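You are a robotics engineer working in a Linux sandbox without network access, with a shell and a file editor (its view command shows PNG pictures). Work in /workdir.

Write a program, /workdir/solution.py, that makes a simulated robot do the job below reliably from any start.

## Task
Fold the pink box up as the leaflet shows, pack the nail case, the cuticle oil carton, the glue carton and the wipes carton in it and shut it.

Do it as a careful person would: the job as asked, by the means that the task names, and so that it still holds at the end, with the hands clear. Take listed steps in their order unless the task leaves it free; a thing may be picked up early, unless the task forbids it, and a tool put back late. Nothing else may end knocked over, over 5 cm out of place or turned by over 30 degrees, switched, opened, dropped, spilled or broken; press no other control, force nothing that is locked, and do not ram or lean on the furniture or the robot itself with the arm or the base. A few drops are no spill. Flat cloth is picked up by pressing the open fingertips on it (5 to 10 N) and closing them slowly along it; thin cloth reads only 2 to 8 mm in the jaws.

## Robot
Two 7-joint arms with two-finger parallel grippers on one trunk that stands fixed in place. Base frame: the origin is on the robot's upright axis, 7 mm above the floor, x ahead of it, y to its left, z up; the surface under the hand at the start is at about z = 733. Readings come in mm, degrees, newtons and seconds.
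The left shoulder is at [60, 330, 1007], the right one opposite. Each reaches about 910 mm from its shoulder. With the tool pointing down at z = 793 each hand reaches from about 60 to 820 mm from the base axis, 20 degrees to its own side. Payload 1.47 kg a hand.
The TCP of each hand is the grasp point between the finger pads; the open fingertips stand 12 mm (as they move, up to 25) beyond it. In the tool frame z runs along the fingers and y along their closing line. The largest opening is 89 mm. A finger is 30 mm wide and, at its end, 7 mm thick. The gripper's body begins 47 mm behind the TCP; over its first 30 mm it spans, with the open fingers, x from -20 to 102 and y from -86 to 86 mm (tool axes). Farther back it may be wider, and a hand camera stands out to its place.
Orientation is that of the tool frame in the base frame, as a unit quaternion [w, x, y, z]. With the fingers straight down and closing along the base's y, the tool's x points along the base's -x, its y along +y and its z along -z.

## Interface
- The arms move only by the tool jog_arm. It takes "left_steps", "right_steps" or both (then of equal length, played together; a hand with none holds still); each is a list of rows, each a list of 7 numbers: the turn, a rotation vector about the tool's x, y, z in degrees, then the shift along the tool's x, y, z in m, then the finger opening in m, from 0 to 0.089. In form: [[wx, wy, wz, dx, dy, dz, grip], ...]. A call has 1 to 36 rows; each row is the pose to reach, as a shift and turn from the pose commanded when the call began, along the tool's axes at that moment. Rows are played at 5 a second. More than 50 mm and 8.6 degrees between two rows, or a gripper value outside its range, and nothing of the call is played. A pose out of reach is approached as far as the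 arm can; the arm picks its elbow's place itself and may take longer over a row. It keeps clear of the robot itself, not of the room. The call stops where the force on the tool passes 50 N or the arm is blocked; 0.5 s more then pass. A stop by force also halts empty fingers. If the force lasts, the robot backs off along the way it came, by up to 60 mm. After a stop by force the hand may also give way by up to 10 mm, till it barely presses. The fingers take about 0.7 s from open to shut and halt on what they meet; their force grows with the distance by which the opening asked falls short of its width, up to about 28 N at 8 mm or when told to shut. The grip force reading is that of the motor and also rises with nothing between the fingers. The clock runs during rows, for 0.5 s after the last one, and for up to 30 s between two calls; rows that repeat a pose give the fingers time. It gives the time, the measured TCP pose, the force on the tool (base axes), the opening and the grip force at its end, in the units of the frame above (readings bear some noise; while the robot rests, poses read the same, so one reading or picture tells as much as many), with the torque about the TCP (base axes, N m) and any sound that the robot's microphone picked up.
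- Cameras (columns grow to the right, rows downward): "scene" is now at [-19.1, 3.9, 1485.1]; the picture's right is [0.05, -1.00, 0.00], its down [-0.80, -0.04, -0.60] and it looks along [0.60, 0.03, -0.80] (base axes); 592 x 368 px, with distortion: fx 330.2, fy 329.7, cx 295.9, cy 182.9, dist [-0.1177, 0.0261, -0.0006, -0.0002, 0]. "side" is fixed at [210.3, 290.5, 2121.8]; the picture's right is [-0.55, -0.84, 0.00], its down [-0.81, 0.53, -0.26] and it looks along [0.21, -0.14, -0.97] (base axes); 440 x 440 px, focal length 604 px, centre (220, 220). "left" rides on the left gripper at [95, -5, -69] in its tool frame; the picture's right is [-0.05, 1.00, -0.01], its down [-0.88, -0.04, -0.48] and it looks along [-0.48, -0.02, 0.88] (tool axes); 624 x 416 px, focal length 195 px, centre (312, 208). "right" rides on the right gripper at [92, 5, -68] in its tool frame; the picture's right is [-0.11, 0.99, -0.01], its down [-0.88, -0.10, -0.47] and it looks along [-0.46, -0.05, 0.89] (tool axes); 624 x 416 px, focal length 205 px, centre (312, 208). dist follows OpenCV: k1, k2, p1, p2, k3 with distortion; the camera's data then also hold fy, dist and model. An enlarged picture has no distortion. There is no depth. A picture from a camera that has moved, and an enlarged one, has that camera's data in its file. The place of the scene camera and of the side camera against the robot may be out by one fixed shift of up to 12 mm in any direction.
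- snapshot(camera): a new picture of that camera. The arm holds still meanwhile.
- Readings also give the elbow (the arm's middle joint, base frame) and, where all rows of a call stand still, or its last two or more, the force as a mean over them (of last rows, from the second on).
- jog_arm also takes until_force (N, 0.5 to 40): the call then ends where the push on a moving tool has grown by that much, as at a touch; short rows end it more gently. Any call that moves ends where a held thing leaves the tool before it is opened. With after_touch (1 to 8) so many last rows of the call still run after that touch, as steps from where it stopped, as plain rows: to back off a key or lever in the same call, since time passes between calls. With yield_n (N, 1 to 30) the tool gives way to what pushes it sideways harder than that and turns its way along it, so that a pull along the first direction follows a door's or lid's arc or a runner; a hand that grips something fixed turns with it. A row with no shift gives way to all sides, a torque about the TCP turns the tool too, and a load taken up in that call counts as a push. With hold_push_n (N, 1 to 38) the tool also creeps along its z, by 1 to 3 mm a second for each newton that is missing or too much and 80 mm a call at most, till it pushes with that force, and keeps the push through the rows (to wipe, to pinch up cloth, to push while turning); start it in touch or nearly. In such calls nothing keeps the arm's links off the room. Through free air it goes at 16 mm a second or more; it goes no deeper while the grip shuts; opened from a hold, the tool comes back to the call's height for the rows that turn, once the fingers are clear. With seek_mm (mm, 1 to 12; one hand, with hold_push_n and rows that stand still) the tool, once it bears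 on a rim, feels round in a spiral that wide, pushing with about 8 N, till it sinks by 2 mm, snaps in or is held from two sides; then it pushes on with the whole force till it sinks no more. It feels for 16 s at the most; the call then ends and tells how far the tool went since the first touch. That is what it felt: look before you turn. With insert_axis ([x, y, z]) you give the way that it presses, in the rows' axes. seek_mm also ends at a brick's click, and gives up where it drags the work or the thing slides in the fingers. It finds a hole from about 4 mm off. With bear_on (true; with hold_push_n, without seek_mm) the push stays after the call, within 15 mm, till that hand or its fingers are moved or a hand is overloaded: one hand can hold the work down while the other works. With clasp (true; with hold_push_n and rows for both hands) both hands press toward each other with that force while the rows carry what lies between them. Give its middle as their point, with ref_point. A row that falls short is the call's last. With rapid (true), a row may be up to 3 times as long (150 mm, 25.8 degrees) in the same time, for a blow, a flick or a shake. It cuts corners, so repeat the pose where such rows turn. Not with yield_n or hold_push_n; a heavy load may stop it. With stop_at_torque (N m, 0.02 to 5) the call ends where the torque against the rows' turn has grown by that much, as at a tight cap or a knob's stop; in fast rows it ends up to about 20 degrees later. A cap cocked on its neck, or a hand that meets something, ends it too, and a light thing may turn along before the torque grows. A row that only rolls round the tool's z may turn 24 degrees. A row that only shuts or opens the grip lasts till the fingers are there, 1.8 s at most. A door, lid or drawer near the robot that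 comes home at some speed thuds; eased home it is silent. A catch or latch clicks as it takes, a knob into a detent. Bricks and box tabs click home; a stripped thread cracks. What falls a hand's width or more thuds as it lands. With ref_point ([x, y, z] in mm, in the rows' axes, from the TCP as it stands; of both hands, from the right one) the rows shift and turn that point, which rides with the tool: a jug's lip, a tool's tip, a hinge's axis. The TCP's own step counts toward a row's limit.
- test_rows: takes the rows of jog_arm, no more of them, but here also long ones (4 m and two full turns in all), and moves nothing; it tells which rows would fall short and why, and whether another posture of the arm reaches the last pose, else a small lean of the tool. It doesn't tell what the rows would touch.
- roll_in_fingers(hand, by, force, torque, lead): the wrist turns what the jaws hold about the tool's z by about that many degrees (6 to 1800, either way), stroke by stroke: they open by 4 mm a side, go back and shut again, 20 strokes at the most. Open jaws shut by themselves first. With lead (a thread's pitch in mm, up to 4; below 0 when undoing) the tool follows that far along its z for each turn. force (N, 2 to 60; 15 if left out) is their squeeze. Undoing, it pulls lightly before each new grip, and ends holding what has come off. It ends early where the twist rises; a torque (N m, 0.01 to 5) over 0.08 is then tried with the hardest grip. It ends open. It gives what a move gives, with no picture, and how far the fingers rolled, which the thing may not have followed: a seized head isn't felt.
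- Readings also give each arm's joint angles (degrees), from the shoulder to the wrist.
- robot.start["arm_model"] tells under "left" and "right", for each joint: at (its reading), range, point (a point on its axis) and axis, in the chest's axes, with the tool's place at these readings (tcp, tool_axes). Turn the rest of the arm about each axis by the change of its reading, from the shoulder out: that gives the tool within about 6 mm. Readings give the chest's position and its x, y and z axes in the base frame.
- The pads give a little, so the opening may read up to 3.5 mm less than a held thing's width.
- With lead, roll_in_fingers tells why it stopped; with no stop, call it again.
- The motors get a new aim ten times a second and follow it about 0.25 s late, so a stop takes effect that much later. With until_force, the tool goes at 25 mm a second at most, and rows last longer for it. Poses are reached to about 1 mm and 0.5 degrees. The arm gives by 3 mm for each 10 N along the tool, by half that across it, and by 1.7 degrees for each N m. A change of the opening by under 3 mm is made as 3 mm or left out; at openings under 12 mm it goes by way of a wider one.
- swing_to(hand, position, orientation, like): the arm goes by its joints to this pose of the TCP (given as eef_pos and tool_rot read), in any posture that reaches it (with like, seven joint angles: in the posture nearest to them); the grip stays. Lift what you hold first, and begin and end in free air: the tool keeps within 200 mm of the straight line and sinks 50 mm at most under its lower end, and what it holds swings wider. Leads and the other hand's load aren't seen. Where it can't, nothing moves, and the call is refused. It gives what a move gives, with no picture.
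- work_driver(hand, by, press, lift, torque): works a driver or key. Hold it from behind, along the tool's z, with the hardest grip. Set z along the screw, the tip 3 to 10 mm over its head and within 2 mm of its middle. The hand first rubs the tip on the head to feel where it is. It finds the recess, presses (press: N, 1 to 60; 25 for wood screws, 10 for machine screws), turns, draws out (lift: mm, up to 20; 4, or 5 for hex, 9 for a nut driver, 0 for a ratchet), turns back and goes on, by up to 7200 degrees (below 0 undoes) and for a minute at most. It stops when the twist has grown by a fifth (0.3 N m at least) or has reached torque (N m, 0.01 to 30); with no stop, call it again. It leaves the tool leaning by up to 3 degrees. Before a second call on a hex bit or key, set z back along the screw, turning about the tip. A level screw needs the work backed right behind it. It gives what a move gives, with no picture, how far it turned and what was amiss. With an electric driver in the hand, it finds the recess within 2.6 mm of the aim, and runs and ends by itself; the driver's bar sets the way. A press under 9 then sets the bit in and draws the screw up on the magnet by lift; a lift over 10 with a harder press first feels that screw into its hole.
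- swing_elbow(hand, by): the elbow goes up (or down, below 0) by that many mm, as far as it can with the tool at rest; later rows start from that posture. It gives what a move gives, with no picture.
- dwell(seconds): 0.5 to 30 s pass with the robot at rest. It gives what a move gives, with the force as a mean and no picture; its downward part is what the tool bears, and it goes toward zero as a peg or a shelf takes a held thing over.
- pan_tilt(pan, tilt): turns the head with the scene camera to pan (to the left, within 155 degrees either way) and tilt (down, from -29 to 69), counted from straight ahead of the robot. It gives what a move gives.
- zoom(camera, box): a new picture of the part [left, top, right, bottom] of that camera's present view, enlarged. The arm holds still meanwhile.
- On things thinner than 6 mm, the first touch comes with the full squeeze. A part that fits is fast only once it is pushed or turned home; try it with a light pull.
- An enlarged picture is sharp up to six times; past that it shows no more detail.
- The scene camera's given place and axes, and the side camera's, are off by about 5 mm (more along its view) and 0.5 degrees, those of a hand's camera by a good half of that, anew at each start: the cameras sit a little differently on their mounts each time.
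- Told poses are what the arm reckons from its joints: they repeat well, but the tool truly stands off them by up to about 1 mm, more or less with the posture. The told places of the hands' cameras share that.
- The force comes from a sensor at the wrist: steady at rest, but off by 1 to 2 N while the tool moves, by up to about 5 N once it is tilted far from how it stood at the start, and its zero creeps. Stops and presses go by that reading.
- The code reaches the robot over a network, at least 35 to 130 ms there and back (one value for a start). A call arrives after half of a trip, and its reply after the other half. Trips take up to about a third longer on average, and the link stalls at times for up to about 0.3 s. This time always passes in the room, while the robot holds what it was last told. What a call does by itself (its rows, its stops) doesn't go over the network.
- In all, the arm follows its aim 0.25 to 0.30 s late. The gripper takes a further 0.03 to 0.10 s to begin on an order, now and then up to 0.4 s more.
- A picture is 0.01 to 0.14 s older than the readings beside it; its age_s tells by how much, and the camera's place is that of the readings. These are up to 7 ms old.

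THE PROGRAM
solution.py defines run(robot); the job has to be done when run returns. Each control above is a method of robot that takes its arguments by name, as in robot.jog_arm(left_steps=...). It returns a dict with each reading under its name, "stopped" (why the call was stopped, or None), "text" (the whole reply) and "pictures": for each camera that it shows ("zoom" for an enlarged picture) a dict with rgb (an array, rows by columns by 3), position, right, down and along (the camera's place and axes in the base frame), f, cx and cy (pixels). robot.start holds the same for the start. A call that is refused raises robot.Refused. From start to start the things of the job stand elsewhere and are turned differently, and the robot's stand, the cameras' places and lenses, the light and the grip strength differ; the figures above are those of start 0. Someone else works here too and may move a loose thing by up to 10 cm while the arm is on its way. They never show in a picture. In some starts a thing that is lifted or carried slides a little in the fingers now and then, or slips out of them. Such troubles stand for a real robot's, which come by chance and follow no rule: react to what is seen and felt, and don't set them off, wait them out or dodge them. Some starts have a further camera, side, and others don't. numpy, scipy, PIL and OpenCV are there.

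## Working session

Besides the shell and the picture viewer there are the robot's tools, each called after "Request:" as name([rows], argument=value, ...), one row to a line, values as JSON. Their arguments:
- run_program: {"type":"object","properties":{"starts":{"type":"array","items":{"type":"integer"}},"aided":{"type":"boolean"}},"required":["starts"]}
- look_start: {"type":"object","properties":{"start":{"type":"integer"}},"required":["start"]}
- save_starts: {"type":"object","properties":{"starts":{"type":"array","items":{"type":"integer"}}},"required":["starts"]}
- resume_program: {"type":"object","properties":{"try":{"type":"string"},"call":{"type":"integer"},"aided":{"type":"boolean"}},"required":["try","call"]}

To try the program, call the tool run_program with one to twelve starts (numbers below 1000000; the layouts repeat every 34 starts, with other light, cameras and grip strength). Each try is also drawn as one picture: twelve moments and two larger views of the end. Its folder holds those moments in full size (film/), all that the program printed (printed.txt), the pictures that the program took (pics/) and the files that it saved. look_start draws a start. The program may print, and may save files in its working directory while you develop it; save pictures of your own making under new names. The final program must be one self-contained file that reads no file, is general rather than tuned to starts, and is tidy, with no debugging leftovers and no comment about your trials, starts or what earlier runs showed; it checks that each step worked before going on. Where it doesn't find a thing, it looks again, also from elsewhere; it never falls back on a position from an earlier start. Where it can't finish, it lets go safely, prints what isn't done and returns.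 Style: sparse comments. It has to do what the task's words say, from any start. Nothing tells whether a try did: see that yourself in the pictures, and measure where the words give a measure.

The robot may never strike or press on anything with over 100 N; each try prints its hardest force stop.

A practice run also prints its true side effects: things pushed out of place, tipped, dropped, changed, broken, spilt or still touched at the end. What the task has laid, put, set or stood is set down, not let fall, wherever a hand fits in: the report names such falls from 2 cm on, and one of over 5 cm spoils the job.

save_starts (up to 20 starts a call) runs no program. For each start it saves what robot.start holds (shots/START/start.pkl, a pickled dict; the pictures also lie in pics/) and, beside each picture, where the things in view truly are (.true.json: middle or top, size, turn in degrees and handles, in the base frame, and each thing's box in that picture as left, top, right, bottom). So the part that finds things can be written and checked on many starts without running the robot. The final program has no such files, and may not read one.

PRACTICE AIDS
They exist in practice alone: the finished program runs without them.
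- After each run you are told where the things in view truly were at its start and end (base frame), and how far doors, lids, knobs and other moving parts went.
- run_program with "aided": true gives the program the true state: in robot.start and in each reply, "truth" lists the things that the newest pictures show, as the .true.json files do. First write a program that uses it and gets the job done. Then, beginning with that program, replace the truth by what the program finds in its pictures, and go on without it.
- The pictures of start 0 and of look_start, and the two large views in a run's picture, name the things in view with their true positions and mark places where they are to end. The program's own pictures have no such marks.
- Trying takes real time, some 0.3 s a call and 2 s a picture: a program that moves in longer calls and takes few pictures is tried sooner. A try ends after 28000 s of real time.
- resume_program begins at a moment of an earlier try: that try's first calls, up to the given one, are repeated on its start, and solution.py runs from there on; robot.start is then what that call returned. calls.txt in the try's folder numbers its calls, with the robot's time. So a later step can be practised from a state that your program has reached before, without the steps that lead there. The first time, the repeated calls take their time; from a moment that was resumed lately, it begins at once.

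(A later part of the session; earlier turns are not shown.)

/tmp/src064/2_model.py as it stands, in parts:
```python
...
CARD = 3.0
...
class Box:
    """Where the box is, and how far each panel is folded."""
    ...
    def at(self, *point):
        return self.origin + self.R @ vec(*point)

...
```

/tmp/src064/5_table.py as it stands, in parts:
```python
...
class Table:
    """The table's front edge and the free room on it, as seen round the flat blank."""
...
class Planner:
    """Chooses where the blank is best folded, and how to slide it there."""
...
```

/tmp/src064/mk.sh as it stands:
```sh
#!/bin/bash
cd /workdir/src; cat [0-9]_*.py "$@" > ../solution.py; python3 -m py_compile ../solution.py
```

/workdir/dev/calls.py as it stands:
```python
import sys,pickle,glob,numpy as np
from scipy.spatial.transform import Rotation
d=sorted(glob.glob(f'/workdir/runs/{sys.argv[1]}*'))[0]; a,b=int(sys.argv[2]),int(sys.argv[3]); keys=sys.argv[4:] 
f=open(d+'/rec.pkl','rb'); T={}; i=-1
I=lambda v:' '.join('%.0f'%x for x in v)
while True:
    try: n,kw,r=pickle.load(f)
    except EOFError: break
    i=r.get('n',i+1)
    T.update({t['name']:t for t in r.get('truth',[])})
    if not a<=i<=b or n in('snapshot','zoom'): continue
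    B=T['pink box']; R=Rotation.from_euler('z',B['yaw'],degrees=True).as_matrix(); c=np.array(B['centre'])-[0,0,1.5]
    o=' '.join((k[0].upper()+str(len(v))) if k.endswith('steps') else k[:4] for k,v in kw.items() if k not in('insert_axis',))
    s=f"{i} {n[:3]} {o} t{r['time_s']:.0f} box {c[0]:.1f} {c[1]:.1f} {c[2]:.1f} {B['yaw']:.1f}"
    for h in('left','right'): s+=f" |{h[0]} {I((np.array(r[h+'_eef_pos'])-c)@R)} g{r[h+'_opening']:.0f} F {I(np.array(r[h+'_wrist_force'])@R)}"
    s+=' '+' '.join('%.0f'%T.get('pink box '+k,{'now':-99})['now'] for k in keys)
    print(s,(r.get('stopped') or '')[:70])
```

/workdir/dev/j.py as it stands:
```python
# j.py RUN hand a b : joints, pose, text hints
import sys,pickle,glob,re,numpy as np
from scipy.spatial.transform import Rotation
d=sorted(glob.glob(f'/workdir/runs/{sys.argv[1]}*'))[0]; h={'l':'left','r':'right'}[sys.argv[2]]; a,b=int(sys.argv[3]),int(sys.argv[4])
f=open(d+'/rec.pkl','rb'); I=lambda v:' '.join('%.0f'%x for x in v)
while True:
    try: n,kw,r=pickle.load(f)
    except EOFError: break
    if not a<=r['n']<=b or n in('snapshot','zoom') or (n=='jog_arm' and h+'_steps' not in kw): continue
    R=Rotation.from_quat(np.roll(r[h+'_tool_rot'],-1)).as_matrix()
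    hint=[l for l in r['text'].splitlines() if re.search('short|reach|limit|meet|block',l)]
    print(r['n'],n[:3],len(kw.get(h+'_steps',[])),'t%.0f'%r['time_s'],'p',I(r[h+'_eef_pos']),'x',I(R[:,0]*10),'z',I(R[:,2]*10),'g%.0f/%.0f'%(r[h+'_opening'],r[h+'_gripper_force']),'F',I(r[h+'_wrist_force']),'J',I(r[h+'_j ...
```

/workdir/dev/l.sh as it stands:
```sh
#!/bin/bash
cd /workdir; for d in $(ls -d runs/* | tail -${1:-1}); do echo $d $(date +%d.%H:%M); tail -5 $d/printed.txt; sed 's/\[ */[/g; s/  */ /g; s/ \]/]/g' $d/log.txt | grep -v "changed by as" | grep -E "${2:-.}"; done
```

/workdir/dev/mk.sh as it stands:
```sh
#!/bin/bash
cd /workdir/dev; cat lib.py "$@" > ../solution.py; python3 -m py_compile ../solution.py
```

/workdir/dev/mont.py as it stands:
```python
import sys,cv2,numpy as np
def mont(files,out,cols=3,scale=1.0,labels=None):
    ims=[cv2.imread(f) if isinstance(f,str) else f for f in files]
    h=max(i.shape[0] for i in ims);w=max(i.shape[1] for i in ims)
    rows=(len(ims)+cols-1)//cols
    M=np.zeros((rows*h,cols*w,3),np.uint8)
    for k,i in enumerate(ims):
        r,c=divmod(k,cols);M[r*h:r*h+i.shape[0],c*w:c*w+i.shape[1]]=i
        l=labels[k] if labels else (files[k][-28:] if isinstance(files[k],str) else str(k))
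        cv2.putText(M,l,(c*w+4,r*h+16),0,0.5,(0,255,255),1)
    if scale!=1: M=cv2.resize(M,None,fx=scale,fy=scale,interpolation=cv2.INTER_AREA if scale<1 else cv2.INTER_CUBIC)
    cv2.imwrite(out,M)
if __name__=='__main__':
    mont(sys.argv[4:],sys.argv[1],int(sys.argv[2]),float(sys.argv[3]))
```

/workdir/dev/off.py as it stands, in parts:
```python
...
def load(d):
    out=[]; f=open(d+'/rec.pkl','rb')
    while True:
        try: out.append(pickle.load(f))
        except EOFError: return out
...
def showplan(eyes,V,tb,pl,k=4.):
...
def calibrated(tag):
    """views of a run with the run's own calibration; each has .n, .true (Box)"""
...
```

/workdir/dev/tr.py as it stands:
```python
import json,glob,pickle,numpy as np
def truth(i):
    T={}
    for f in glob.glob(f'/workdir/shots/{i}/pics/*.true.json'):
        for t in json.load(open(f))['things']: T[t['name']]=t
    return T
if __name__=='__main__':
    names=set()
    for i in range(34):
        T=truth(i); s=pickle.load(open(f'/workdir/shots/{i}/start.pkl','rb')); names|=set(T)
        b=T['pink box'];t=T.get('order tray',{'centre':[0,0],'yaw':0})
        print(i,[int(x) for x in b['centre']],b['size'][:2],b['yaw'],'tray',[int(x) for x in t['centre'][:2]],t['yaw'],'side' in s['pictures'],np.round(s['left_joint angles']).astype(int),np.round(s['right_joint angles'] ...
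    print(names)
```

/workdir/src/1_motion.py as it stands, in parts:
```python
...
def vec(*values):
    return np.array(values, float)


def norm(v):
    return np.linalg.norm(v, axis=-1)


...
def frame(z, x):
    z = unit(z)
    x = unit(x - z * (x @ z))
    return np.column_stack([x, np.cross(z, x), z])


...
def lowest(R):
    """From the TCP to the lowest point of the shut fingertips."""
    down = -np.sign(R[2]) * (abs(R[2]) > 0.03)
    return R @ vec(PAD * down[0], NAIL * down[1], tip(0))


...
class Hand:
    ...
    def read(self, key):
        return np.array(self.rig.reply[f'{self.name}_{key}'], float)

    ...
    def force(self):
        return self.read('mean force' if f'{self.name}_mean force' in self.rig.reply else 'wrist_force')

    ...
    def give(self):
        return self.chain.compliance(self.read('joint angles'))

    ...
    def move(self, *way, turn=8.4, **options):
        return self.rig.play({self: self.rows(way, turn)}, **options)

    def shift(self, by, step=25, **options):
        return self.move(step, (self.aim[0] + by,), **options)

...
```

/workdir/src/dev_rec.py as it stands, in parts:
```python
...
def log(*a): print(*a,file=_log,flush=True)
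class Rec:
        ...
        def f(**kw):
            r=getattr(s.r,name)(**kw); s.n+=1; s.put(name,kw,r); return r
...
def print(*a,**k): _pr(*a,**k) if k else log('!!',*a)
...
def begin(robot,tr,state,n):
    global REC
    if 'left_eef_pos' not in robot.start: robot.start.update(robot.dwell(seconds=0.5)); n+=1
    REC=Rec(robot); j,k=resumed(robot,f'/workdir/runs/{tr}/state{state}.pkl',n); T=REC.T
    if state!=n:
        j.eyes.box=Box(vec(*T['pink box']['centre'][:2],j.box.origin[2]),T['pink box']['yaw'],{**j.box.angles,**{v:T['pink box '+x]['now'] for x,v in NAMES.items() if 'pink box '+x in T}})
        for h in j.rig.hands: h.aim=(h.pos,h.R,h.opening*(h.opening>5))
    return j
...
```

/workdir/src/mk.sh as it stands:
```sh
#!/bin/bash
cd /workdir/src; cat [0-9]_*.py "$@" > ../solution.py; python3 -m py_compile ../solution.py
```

```bash
cd /workdir; python3 dev/j.py 066_start41 r 140 156 | cut -c1-260; python3 dev/calls.py 066_start59 158 174 'front wall' 'wall top' 'inner wall' | cut -c1-130 | sed 's/|l.*|r/|r/';  python3 dev/j.py 066_start59 r 163 172| cut -c1-260; python3 dev/calls.py 066_start43 43 75 'left side' | sed 's/|r.*//'
```

```text
140 jog 4 t236 p 670 54 821 x 9 4 -0 z -0 0 -10 g89/0 F 0 0 0 J 26 71 21 32 -17 79 14 
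141 jog 5 t238 p 670 53 765 x 9 4 -0 z -0 0 -10 g89/0 F 0 0 -0 J 25 73 20 36 -17 72 14 
142 jog 3 t239 p 670 54 761 x 9 4 -0 z -0 0 -10 g89/0 F -1 0 2 J 25 74 20 37 -17 72 14 
143 jog 3 t241 p 668 59 761 x 9 4 -0 z -0 0 -10 g89/0 F 0 -3 1 J 26 74 20 35 -17 72 15 
144 jog 2 t242 p 668 60 760 x 9 4 -0 z -0 0 -10 g89/1 F 2 -8 1 J 26 75 19 34 -17 72 15 
145 jog 19 t246 p 669 62 770 x 9 2 4 z 3 1 -9 g89/0 F -1 -6 -0 J 25 53 11 80 -25 30 35 
146 jog 17 t250 p 653 110 837 x 9 2 4 z 3 1 -9 g89/0 F 0 -3 1 J 28 49 14 74 -25 40 38 
147 jog 6 t252 p 676 48 851 x 9 2 4 z 3 1 -9 g89/0 F -0 0 -0 J 21 44 16 80 -23 37 32 
151 jog 34 t259 p 659 93 858 x 9 3 -0 z -1 3 -10 g0/23 F 1 -1 0 J 25 72 25 25 -9 81 14 right hand out of reach, approached as far as the arm can: row 22 (row 22: the arm is stretched; short by 7.0 mm and 1.0 degrees)
152 jog 2 t260 p 659 92 858 x 9 3 -0 z -1 3 -10 g0/23 F 1 -1 0 J 25 72 25 26 -9 81 14 
153 jog 6 t262 p 663 75 925 x 9 3 1 z -0 3 -10 g0/23 F -0 0 -0 J 18 55 25 48 -6 71 15 
158 jog R34 t261 box 532.0 324.0 731.5 -6.0 |r -3 -58 76 g0 F -1 0 4 91 82 11 
159 dwe seco t264 box 532.0 324.0 731.5 -6.0 |r -3 -58 76 g0 F -1 0 4 91 83 10 
160 jog R10 t268 box 532.0 324.0 731.5 -6.0 |r 1 -174 120 g0 F -0 -0 0 41 45 1 
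164 jog R15 t272 box 532.0 324.0 731.5 -6.0 |r -0 -63 72 g89 F -1 -4 -1 91 45 1 
165 jog R26 t278 box 532.0 323.0 731.5 -6.0 |r 0 -82 33 g31 F -0 -6 1 87 57 94 
166 jog R4 t280 box 532.0 324.0 731.5 -6.0 |r 1 -89 32 g14 F -3 -7 3 89 72 102 
167 jog R4 t282 box 532.0 323.0 731.5 -6.0 |r 0 -89 32 g14 F 2 8 0 89 71 103 
168 jog R2 t283 box 532.0 322.0 731.5 -6.0 |r -0 -89 32 g14 F 1 10 1 89 71 104 
169 jog R2 t284 box 532.0 321.0 731.5 -6.0 |r -0 -89 32 g14 F -1 10 3 89 70 104 
170 jog R2 t285 box 531.0 320.0 731.5 -6.0 |r 0 -89 32 g14 F -0 13 2 89 70 104 
171 jog R2 t286 box 531.0 320.0 731.5 -6.0 |r 0 -89 32 g14 F -0 12 2 89 70 104 
172 jog R12 t289 box 532.0 321.0 731.5 -6.0 |r 0 -85 87 g34 F 0 0 -0 51 48 61 
173 jog R2 t290 box 532.0 321.0 731.5 -6.0 |r 0 -84 87 g46 F 0 0 0 51 48 61 
174 jog R4 t292 box 532.0 321.0 731.5 -6.0 |r 0 -89 140 g46 F -0 -0 0 51 48 61 
164 jog 15 t272 p 525 262 804 x 10 -1 -0 z 1 6 -8 g89/1 F -2 -4 -1 J 26 57 32 79 -6 22 49 
165 jog 26 t278 p 524 242 764 x 10 -1 -0 z 0 2 -10 g31/7 F -1 -6 1 J 42 66 16 52 -11 56 59 
166 jog 4 t280 p 523 235 764 x 10 -1 -0 z 0 1 -10 g14/23 F -3 -7 3 J 42 66 16 51 -11 58 59 
167 jog 4 t282 p 523 234 764 x 10 -1 -0 z 0 1 -10 g14/22 F 3 8 0 J 42 66 16 51 -12 58 59 
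168 jog 2 t283 p 522 233 764 x 10 -1 -0 z 0 1 -10 g14/21 F 2 10 1 J 42 66 16 52 -12 58 59 
169 jog 2 t284 p 522 232 764 x 10 -1 -0 z 0 1 -10 g14/22 F -0 10 3 J 42 66 16 52 -12 58 59 
170 jog 2 t285 p 522 231 764 x 10 -1 -0 z 0 1 -10 g14/21 F 1 13 2 J 42 65 16 53 -12 58 59 
171 jog 2 t286 p 522 231 764 x 10 -1 -0 z 0 1 -10 g14/22 F 1 12 2 J 42 65 16 53 -12 58 59 
172 jog 12 t289 p 523 236 819 x 10 -1 -0 z 0 1 -10 g34/0 F 0 0 -0 J 43 63 16 48 -11 65 59 
43 jog R3 hold bear t55 box 417.0 388.0 732.5 5.0 |l -92 109 121 g89 F 0 0 0 
44 jog L3 t57 box 417.0 388.0 732.5 5.0 |l -96 34 75 g89 F 0 0 0 
45 jog L5 t58 box 417.0 388.0 732.5 5.0 |l -96 34 19 g89 F 0 0 0 
46 jog L3 t60 box 417.0 388.0 732.5 5.0 |l -96 34 15 g89 F -0 -0 1 
47 jog L1 t60 box 417.0 388.0 732.5 5.0 |l -96 34 15 g89 F -1 0 4 
48 jog L3 t62 box 417.0 388.0 732.5 5.0 |l -95 34 14 g89 F -10 -1 11 
49 jog L3 t63 box 418.0 389.0 732.5 5.0 |l -90 35 16 g89 F -12 3 4 
50 jog L2 t64 box 418.0 389.0 732.5 5.0 |l -78 36 18 g89 F -1 1 4 
51 jog L2 t65 box 418.0 389.0 732.5 5.0 |l -77 36 18 g89 F -1 -0 2 
52 jog L7 t67 box 418.0 389.0 732.5 5.0 |l -80 35 141 g89 F 0 1 -0 
53 jog R7 t69 box 418.0 389.0 733.5 5.0 |l -79 35 139 g89 F 0 1 0 
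54 jog R2 t70 box 418.0 389.0 733.5 5.0 |l -79 35 139 g89 F 0 0 0 
55 jog R7 t72 box 418.0 389.0 733.5 5.0 |l -79 35 139 g89 F -0 0 0 
56 jog L2 t74 box 418.0 389.0 733.5 5.0 |l -91 108 120 g89 F 0 -0 0 
57 jog R4 t75 box 418.0 389.0 733.5 5.0 |l -91 108 120 g89 F -0 0 0 
61 jog R13 t79 box 419.0 389.0 732.5 5.0 |l -93 108 121 g89 F -0 -0 0 
62 jog R3 hold bear t80 box 419.0 389.0 732.5 5.0 |l -93 108 121 g89 F 0 0 0 
63 jog L3 t82 box 419.0 389.0 732.5 5.0 |l -97 34 76 g89 F 0 0 0 
64 jog L5 t84 box 419.0 389.0 732.5 5.0 |l -96 35 19 g89 F -0 -0 1 
65 jog L3 t85 box 419.0 389.0 732.5 5.0 |l -97 34 16 g89 F 0 0 3 
66 jog L3 t86 box 419.0 389.0 732.5 5.0 |l -90 34 15 g89 F -5 0 8 
67 jog L3 t87 box 420.0 389.0 732.5 5.0 |l -90 35 15 g89 F -10 0 5 
68 jog L2 t88 box 424.0 389.0 732.5 4.0 |l -90 34 15 g89 F -12 2 3 
69 jog L2 t89 box 427.0 390.0 732.5 4.0 |l -90 34 14 g89 F -16 2 5 
70 jog L2 t90 box 429.0 390.0 732.5 4.0 |l -90 35 15 g89 F -16 3 4 
71 jog L1 t91 box 431.0 389.0 732.5 3.0 |l -90 35 15 g89 F -17 3 3 
72 jog L4 t92 box 431.0 390.0 732.5 3.0 |l -91 34 14 g89 F -2 -0 1 
73 jog L7 t94 box 431.0 390.0 732.5 3.0 |l -92 34 140 g89 F 0 -0 0 
74 jog R7 t96 box 426.0 391.0 733.5 3.0 |l -86 33 139 g89 F 0 0 0 
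75 jog R2 t97 box 426.0 391.0 733.5 3.0 |l -86 33 139 g89 F 0 0 0 
```

```bash
cd /workdir && cat > dev/pl.py <<'E'
exec(open('/workdir/dev/off.py').read())
ims=[];L=[]
for tag in sys.argv[1:]:
    d=sorted(glob.glob(f'/workdir/runs/{tag}*'))[0]
    eyes,V=calibrated(tag); eyes.box=Box(V[0].true.origin,V[0].true.yaw); tb=Table(V[2:6],eyes.box); pl=Planner(eyes.rig,tb,eyes.box)
    im,l=showplan(eyes,V[1:],tb,pl,3.2); ims.append(im); L.append(tag[-2:]+l); print(tag,l,tb.normal,tb.edge)
mont(ims,'v/a.png',2,1.2,L)
E
python3 dev/pl.py 066_start41 066_start43 066_start56 066_start59
```

```text
066_start41  c196>56 toll6 617,194,20 [ 0.8 -0.6] 245.8270199561423
066_start43  c203>43 toll3 406,380,5 [1.  0.2] 365.3895178043821
066_start56  c281>55 toll24 440,390,0 [1.  0.1] 354.1417142261514
066_start59  c437>20 toll1 523,310,-5 [1.  0.2] 431.8452695878659
```

View /workdir/v/a.png

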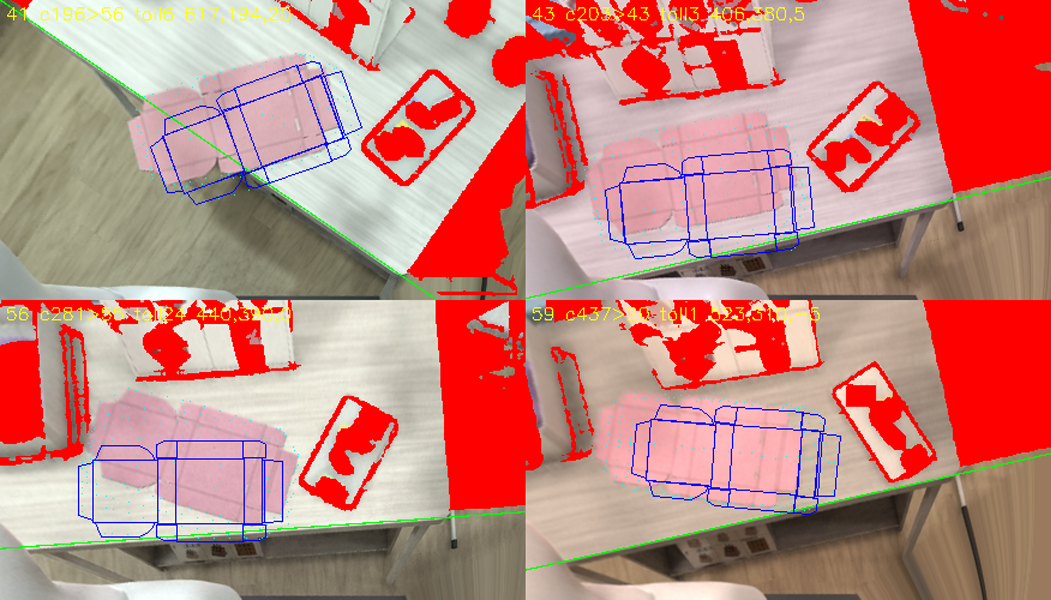

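```bash
cd /workdir && for r in 065_start38 066_start61 066_start43; do grep -A7 "== slide" runs/$r/log.txt | grep look | cut -c1-70; done; python3 dev/calls.py 065_start38 26 48 | cut -c1-140;  python3 dev/calls.py 066_start61 26 70 | cut -c1-140; python3 dev/j.py 065_start38 r 26 36 | cut -c1-250;python3 dev/j.py 065_start38 l 26 36 | cut -c1-250; python3 dev/calls.py 066_start58 172 190 'front wall' 'wall top' 'inner wall' | cut -c1-130 | sed 's/|l.*|r/|r/';python3 dev/j.py 066_start58 r 335 348 | cut -c1-250
```

```text
 look#39 MOVED [-0.4  1.   0. ] 0.2 moved 97 sup 0.85 cpu 1.0 
 look#49 [-0.6  0.9  0. ] 0.4 moved 24 sup 0.91 cpu 0.9 
 look#69 [0.1 0.5 0. ] -0.1 moved 8 sup 0.86 cpu 0.3 LS=20/20
 look#79 [ 0.2 -0.1  0. ] -0.3 moved 0 sup 0.91 cpu 0.2 LS=89/89 LBE=-
 look#91 [0.1 0.5 0. ] 0.0 moved 5 sup 0.90 cpu 0.4 RS=20/20
 look#39 MOVED [ 0.  -0.6 -0.2] 0.2 moved 56 sup 0.90 cpu 0.8 
 look#50 MOVED [ 0.4 -0.9 -0.2] 0.2 moved 52 sup 0.88 cpu 0.9 
 look#66 [ 0.2 -0.3 -0.2] -0.1 moved 26 sup 0.86 cpu 0.9 
 look#74 [-0.4 -0.2 -0.2] -0.1 moved 7 sup 0.88 cpu 0.3 
 look#36 [-0.7  0.4 -0.4] 0.4 moved 12 sup 0.79 cpu 0.3 
 look#81 [ 0.3 -0.2 -0.4] 0.3 moved 8 sup 0.88 cpu 0.4 
 look#105 [ 0.5 -0.5 -0.4] 0.1 moved 6 sup 0.90 cpu 0.4 
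29 jog L6 R6 t32 box 566.0 308.0 741.5 55.0 |l -99 190 90 g0 F -0 -0 0 |r -59 -179 89 g0 F 1 0 0  
33 jog L36 R36 t40 box 575.0 320.0 741.5 24.0 |l -87 208 29 g0 F -9 -2 20 |r -214 -149 26 g0 F 6 -6 14  
34 jog L5 R5 t42 box 576.0 321.0 741.5 24.0 |l -85 208 110 g0 F -1 -0 0 |r -222 -144 108 g0 F 0 0 0  
40 jog L4 R4 t46 box 576.0 321.0 741.5 24.0 |l -46 235 90 g0 F -0 -0 0 |r -101 -68 88 g0 F 0 0 0  
44 jog L29 R29 t53 box 534.0 272.0 741.5 2.0 |l -39 231 110 g0 F -0 -0 0 |r -124 -63 108 g0 F 0 1 0  
29 jog L6 R6 t32 box 508.0 245.0 749.5 -153.0 |l -115 56 90 g0 F -0 -1 -0 |r 103 131 88 g0 F -0 0 0  
33 jog L36 R36 t40 box 393.0 228.0 749.5 -121.0 |l -84 20 30 g0 F -2 6 15 |r 113 135 27 g0 F 3 -6 14  
34 jog L27 R27 t46 box 373.0 191.0 749.5 -86.0 |l -63 -1 111 g0 F -1 -0 -1 |r 98 157 109 g0 F -0 0 0  
40 jog L7 R7 t51 box 373.0 191.0 749.5 -86.0 |l -107 244 90 g0 F -0 -0 -0 |r 117 7 88 g0 F 0 -0 0  
44 jog L36 R36 t59 box 463.0 188.0 749.5 -57.0 |l -184 98 28 g0 F 6 5 12 |r 133 30 27 g0 F 0 -4 10  
45 jog L11 R11 t62 box 485.0 204.0 749.5 -52.0 |l -189 81 111 g0 F -0 0 -0 |r 133 38 109 g0 F 0 0 0  
51 jog L6 R6 t68 box 485.0 204.0 749.5 -52.0 |l -51 123 90 g0 F -0 0 -1 |r 70 -165 88 g0 F -0 -0 -0  
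55 jog L33 R33 t73 box 502.0 183.0 749.5 -34.0 |l -51 118 30 g0 F -0 -0 2 |r 103 -158 26 g0 F -1 -1 3  stopped in row 21 (right hand): the f
56 jog L2 t74 box 502.0 183.0 749.5 -34.0 |l -51 118 30 g0 F -0 -0 2 |r 103 -158 26 g0 F -1 -0 2  
57 jog L7 t76 box 502.0 183.0 749.5 -34.0 |l -62 120 140 g0 F -0 0 -0 |r 103 -158 26 g0 F -0 -1 3  
58 jog R2 t77 box 502.0 183.0 749.5 -34.0 |l -62 120 139 g0 F -1 0 -0 |r 103 -158 26 g0 F -0 -0 2  
59 jog R7 t79 box 502.0 183.0 749.5 -34.0 |l -62 120 139 g0 F -1 1 -0 |r 106 -178 139 g0 F 0 -0 0  
60 jog L7 t81 box 502.0 183.0 749.5 -34.0 |l -34 155 380 g0 F -0 0 -0 |r 106 -178 139 g0 F 0 0 0  
61 swi hand posi orie like t85 box 502.0 183.0 749.5 -34.0 |l -35 154 380 g0 F -0 -0 -0 |r 106 -177 139 g0 F -0 -0 0  
67 jog L8 R8 t90 box 502.0 183.0 749.5 -34.0 |l -99 122 90 g0 F -0 0 0 |r 118 -119 87 g0 F 0 0 0  
29 jog 6 t32 p 679 157 831 x 10 -1 2 z 2 5 -8 g0/22 F 0 1 0 J 19 59 26 68 -7 27 37 
33 jog 36 t40 p 440 97 767 x 10 -1 2 z 3 5 -8 g0/22 F 8 -3 14 J 23 33 24 132 2 -16 42 
34 jog 5 t42 p 432 100 849 x 10 -1 2 z 3 5 -8 g0/22 F 0 0 0 J 13 20 35 134 3 -2 44 
29 jog 6 t32 p 354 336 832 x 10 1 2 z 2 -2 -9 g0/22 F 0 -0 0 J 3 -29 -12 172 24 26 -27 
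33 jog 36 t40 p 411 474 770 x 10 1 2 z 2 -2 -9 g0/22 F -7 -6 20 J 19 10 -46 148 55 32 -73 
34 jog 5 t42 p 414 477 852 x 10 1 2 z 2 -2 -9 g0/22 F -0 -0 0 J 17 -12 -48 149 18 35 -42 
174 jog R15 t283 box 498.0 328.0 733.5 -6.0 |r 1 -64 73 g89 F -1 0 0 88 44 1 
175 jog R26 t289 box 498.0 327.0 733.5 -6.0 |r -0 -78 33 g34 F 0 -1 3 86 68 79 
176 jog R4 t291 box 498.0 327.0 733.5 -6.0 |r 0 -87 31 g15 F -3 -6 3 89 72 101 
177 jog R4 t293 box 498.0 327.0 733.5 -6.0 |r -0 -89 31 g11 F 2 9 -1 90 70 109 
178 jog R9 t296 box 498.0 327.0 733.5 -6.0 |r 0 -88 87 g31 F -0 0 0 90 70 109 
179 jog R4 t298 box 498.0 327.0 733.5 -6.0 |r 1 -87 86 g0 F -0 0 0 51 48 62 
180 jog R14 t301 box 498.0 327.0 733.5 -6.0 |r -0 -87 105 g0 F -0 0 0 49 48 62 
181 jog R4 t302 box 498.0 327.0 733.5 -6.0 |r -44 -85 86 g0 F -0 0 1 49 48 62 
182 jog R15 t306 box 498.0 327.0 733.5 -6.0 |r -45 -86 106 g0 F -0 0 0 50 48 62 
183 jog R5 t308 box 498.0 327.0 733.5 -6.0 |r 46 -89 85 g0 F -1 1 1 50 48 62 
184 jog R15 t312 box 498.0 327.0 733.5 -6.0 |r 45 -89 105 g0 F -0 1 0 48 48 62 
185 jog R4 t314 box 498.0 327.0 733.5 -6.0 |r 1 -168 150 g0 F -0 -0 1 48 48 62 
189 jog R2 t316 box 498.0 327.0 733.5 -6.0 |r 2 -168 150 g0 F -1 0 1 48 48 62 
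190 jog R6 t317 box 498.0 327.0 733.5 -6.0 |r 2 -167 220 g0 F -0 -0 0 48 48 62 
338 jog 12 t561 p 667 -26 821 x 10 1 -0 z -0 0 -10 g36/0 F -0 0 -0 J 20 52 11 65 -10 64 26 
342 jog 3 t562 p 667 -26 798 x 10 1 0 z 0 0 -10 g38/0 F -0 0 0 J 20 53 11 66 -10 61 26 
343 jog 8 t565 p 667 -27 772 x 10 1 0 z 0 0 -10 g38/0 F -0 -0 2 J 20 55 11 67 -10 59 26 
345 jog 2 t568 p 667 -27 772 x 10 1 0 z 0 0 -10 g50/0 F -0 0 0 J 20 56 11 67 -10 59 26 
346 jog 6 t570 p 667 -26 872 x 10 1 0 z 0 0 -10 g50/0 F 0 0 0 J 20 49 11 61 -9 70 25 
347 jog 9 t574 p 511 -217 1131 x 9 0 4 z 4 -0 -9 g50/0 F 0 -1 1 J 10 -19 6 116 -5 62 17 
```

```bash
cd /workdir && cat > src/dev_e.py <<'E'

def run(robot):
    j=begin(robot,'065_start37',36,43); h=j.left; b=j.box
    for name,z,g in (('vert',(0,0,-1),0),('x8',(0.14,0,-1),0),('x20',(.36,0,-1),0),('y8',(0,-.14,-1),0),('y25',(0,-.47,-1),0),('y38',(0,-.8,-1),0),('xy',(.25,-.25,-1),0),('y25x3',(.05,-.47,-1),0),('vert open',(0,0,-1),30)):
        R=b.R@frame(vec(*z),Y); p=b.at(0,230,CARD)-lowest(R)
        h.move((p+20*Z,R,g),(),3,(p,),(p+h.give@Z*-10,),(),()); out=[]
        for d in (8,8,-16,-8,-8):
            h.move(2,(h.aim[0]+d*b.v,)); f=h.force@b.R; out.append('%.2f(%.0f)'%(f[1]/f[2],f[2]))
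        h.shift(20*Z); log(name,*out)
E
src/mk.sh dev_rec.py dev_e.py
```

```text
(no output)
```

Request:
resume_program(try="065_start37", call=43)

```text
start 37: the program ran to its end; ended at 163 s after 63 calls; force stops 0; side effects: order box is still touched; picture: runs/067_start37/film.png
truly, at the start (base frame, mm): pink box middle [567.0, 3.0, 732.0], turned -4.0 degrees; nail case middle [728.0, -397.0, 743.0], turned -41.0 degrees; pink box inside top [567.0, 5.0, 733.0], turned -4.0 degrees; cuticle oil carton middle [671.0, -362.0, 746.0], turned -106.0 degrees; glue carton middle [646.0, -311.0, 743.0], turned -102.0 degrees; wipes carton middle [603.0, -270.0, 743.0], turned 76.0 degrees; pink box back wall middle [575.0, 119.0, 732.0], turned to -0.0 degrees (shut 90.0, open 0.0); pink box right back ear middle [685.0, 110.0, 732.0], turned to 0.0 degrees (shut 90.0, open 0.0); pink box right side middle [677.0, -5.0, 732.0], turned to 0.0 degrees (shut 90.0, open 0.0); pink box left back ear middle [465.0, 126.0, 732.0], turned to 0.0 degrees (shut 90.0, open 0.0); pink box lid middle [583.0, 229.0, 732.0], turned to 0.0 degrees (shut 90.0, open 0.0); pink box left side middle [456.0, 11.0, 732.0], turned to 0.0 degrees (shut 90.0, open 0.0); box leaflet middle [860.0, 116.0, 863.0], turned -81.0 degrees; pink box right lid wing middle [684.0, 225.0, 732.0], turned to 0.0 degrees (shut 90.0, open 0.0); pink box left lid wing middle [483.0, 239.0, 732.0], turned to 0.0 degrees (shut 90.0, open 0.0); pink box front wall middle [558.0, -112.0, 732.0], turned to -0.0 degrees (shut 90.0, open 0.0)
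truly, at the end (base frame, mm): pink box middle [548.0, 65.0, 732.0], turned -5.0 degrees; nail case middle [728.0, -397.0, 743.0], turned -41.0 degrees; pink box inside top [548.0, 67.0, 733.0], turned -5.0 degrees; cuticle oil carton middle [671.0, -362.0, 746.0], turned -106.0 degrees; glue carton middle [646.0, -311.0, 743.0], turned -102.0 degrees; wipes carton middle [603.0, -270.0, 743.0], turned 76.0 degrees; pink box lid middle [567.0, 291.0, 732.0], turned to -0.0 degrees (shut 90.0, open 0.0); pink box front wall middle [538.0, -50.0, 732.0], turned to 0.0 degrees (shut 90.0, open 0.0); pink box back wall middle [558.0, 181.0, 732.0], turned to 0.0 degrees (shut 90.0, open 0.0); pink box left lid wing middle [467.0, 303.0, 732.0], turned to 0.1 degrees (shut 90.0, open 0.0); pink box wall top middle [536.0, -77.0, 732.0], turned to -0.0 degrees (shut 90.0, open 0.0); pink box right lid wing middle [668.0, 285.0, 732.0], turned to 0.0 degrees (shut 90.0, open 0.0); pink box right side middle [658.0, 56.0, 732.0], turned to 0.0 degrees (shut 90.0, open 0.0); pink box left side middle [438.0, 75.0, 732.0], turned to 0.0 degrees (shut 90.0, open 0.0); pink box lid flap middle [576.0, 396.0, 732.0], turned to 0.0 degrees (shut 90.0, open 0.0); pink box inner wall middle [534.0, -104.0, 732.0], turned to -0.0 degrees (shut 90.0, open 0.0)
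truly, parts that move: pink box back wall turns from 90 (shut) to 0 (open) degrees: -0 at the start, -0 to -0 on the way, 0 at the end; pink box right back ear turns from 90 (shut) to 0 (open) degrees: 0 at the start, 0 to 0 on the way, 0 at the end; pink box right side turns from 90 (shut) to 0 (open) degrees: 0 at the start, 0 to 0 on the way, 0 at the end; pink box left back ear turns from 90 (shut) to 0 (open) degrees: 0 at the start, 0 to 0 on the way, 0 at the end; pink box lid turns from 90 (shut) to 0 (open) degrees: 0 at the start, 0 to 0 on the way, -0 at the end; pink box left side turns from 90 (shut) to 0 (open) degrees: 0 at the start, 0 to 0 on the way, 0 at the end; pink box right lid wing turns from 90 (shut) to 0 (open) degrees: 0 at the start, 0 to 0 on the way, 0 at the end; pink box left lid wing turns from 90 (shut) to 0 (open) degrees: 0 at the start, 0 to 0.1 on the way, 0.1 at the end
```

```bash
cd /workdir && dev/l.sh 1
```

```text
runs/067_start37 04.18:05
vert -0.51(9) -0.49(9) 0.56(8) 0.58(8) 0.58(9)
x8 -0.58(8) -0.56(8) 0.53(8) 0.59(8) 0.55(8)
x20 -0.64(8) -0.71(8) 0.61(8) 0.62(7) 0.62(8)
y8 -0.53(11) -0.53(11) 0.56(10) 0.57(10) 0.58(10)
y25 -0.58(10) -0.54(10) 0.57(9) 0.58(8) 0.58(9)
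y38 -0.66(8) -0.66(8) 0.61(8) 0.62(8) 0.65(7)
xy -0.66(5) -0.62(7) 0.65(6) 0.66(6) 0.66(5)
y25x3 -0.64(7) -0.58(8) 0.59(9) 0.62(7) 0.58(7)
vert open -0.53(9) -0.55(9) 0.61(9) 0.62(10) 0.63(9)
```

```bash
cd /workdir; cat > dev/ro.py <<'E'
import sys,pickle,glob,re,numpy as np
for d in sorted(sum([glob.glob('/workdir/runs/'+a+'*') for a in sys.argv[1:]],[])):
    L=open(d+'/log.txt').read(); m=re.search(r'== roll_over #(\d+)',L)
    if not m: continue
    a=int(m[1]); f=open(d+'/rec.pkl','rb'); T={}; out=[]
    while True:
        try: n,kw,r=pickle.load(f)
        except EOFError: break
        T={**T,**{t['name'][9:]:t.get('now') for t in r.get('truth',[])}}
        if r['n']>a+10: break
        if r['n']>=a-5 and n=='jog_arm': out.append('%.0f,%.0f,%.0f g%.0f F%.0f%s'%(T['front wall'],T['wall top'],T['inner wall'],r['right_opening'],np.linalg.norm(r['right_wrist_force']),'*'*''.join(re.findall('heard:.*',r['text'])).count('click')))
    print(d[-8:],' | '.join(out))
E
python3 dev/ro.py 065 066
```

```text
_start34 91,82,12 g0 F4 | 51,46,2 g0 F0 | 90,46,2 g89 F3 | 89,95,50 g36 F4 | 90,71,109 g9 F8 | 90,76,103 g29 F0 | 90,76,102 g0 F1 | 89,82,97 g0 F0** | 89,82,97 g0 F1
_start35 90,81,12 g0 F4 | 50,45,2 g0 F1 | 89,45,2 g89 F4 | 88,97,50 g35 F4 | 89,75,95 g17 F6 | 90,71,110 g9 F3 | 90,75,104 g29 F1 | 90,76,103 g0 F1 | 89,85,94 g0 F0** | 89,85,94 g0 F1
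_start36 90,78,12 g0 F4 | 50,44,2 g0 F1 | 90,44,2 g89 F4 | 89,97,51 g34 F4 | 90,74,96 g17 F10 | 90,71,109 g9 F3 | 90,76,103 g29 F0 | 90,76,103 g0 F0 | 90,82,97 g0 F0** | 90,82,97 g0 F1
_start37 90,78,12 g0 F4 | 50,43,2 g0 F1 | 89,43,2 g89 F4 | 89,97,51 g34 F4 | 89,73,99 g16 F6 | 90,71,109 g9 F5 | 90,75,104 g29 F0 | 90,76,103 g0 F0 | 90,81,98 g0 F0** | 90,81,98 g0 F0
_start38 90,81,12 g0 F4 | 50,45,2 g0 F0 | 90,45,2 g89 F3 | 87,82,66 g34 F5 | 89,82,85 g20 F7 | 90,71,109 g10 F6 | 90,73,106 g29 F0 | 90,73,106 g0 F1 | 90,81,98 g0 F1** | 90,81,98 g0 F0
_start39 90,78,12 g0 F4 | 44,43,1 g0 F1 | 90,43,1 g89 F3 | 89,90,57 g34 F5 | 89,79,89 g19 F8 | 90,70,110 g9 F3 | 90,74,105 g29 F0 | 90,74,104 g0 F1 | 90,81,98 g0 F1** | 90,81,98 g0 F0
_start56 90,81,12 g0 F5 | 42,45,1 g0 F1 | 90,45,1 g89 F4 | 85,44,99 g35 F4 | 89,74,98 g16 F3 | 89,73,99 g16 F10 | 89,73,99 g16 F12 | 89,73,99 g16 F13 | 89,73,99 g16 F14 | 89,73,100 g16 F14 | 51,48,55 g35 F1 | 51,48,55 g47 F1
_start58 90,80,12 g0 F5 | 42,45,1 g0 F2 | 88,44,1 g89 F1 | 86,68,79 g34 F3 | 89,72,101 g15 F8 | 90,70,109 g11 F10 | 90,70,109 g31 F0 | 51,48,62 g0 F1 | 49,48,62 g0 F1 | 49,48,62 g0 F1 | 50,48,62 g0 F0 | 50,48,62 g0 F1
_start59 91,82,11 g0 F4 | 41,45,1 g0 F1 | 91,45,1 g89 F4 | 87,57,94 g31 F6 | 89,72,102 g14 F8 | 89,71,103 g14 F8 | 89,71,104 g14 F10 | 89,70,104 g14 F10 | 89,70,104 g14 F13 | 89,70,104 g14 F13 | 51,48,61 g34 F0 | 51,48,61 g46 F1
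_start61 90,77,12 g0 F4 | 44,43,1 g0 F0 | 87,43,1 g89 F3 | 89,97,52 g34 F2 | 90,71,109 g9 F12 | 90,75,104 g29 F0 | 90,76,103 g0 F1 | 90,81,98 g0 F0** | 90,81,98 g0 F1
```

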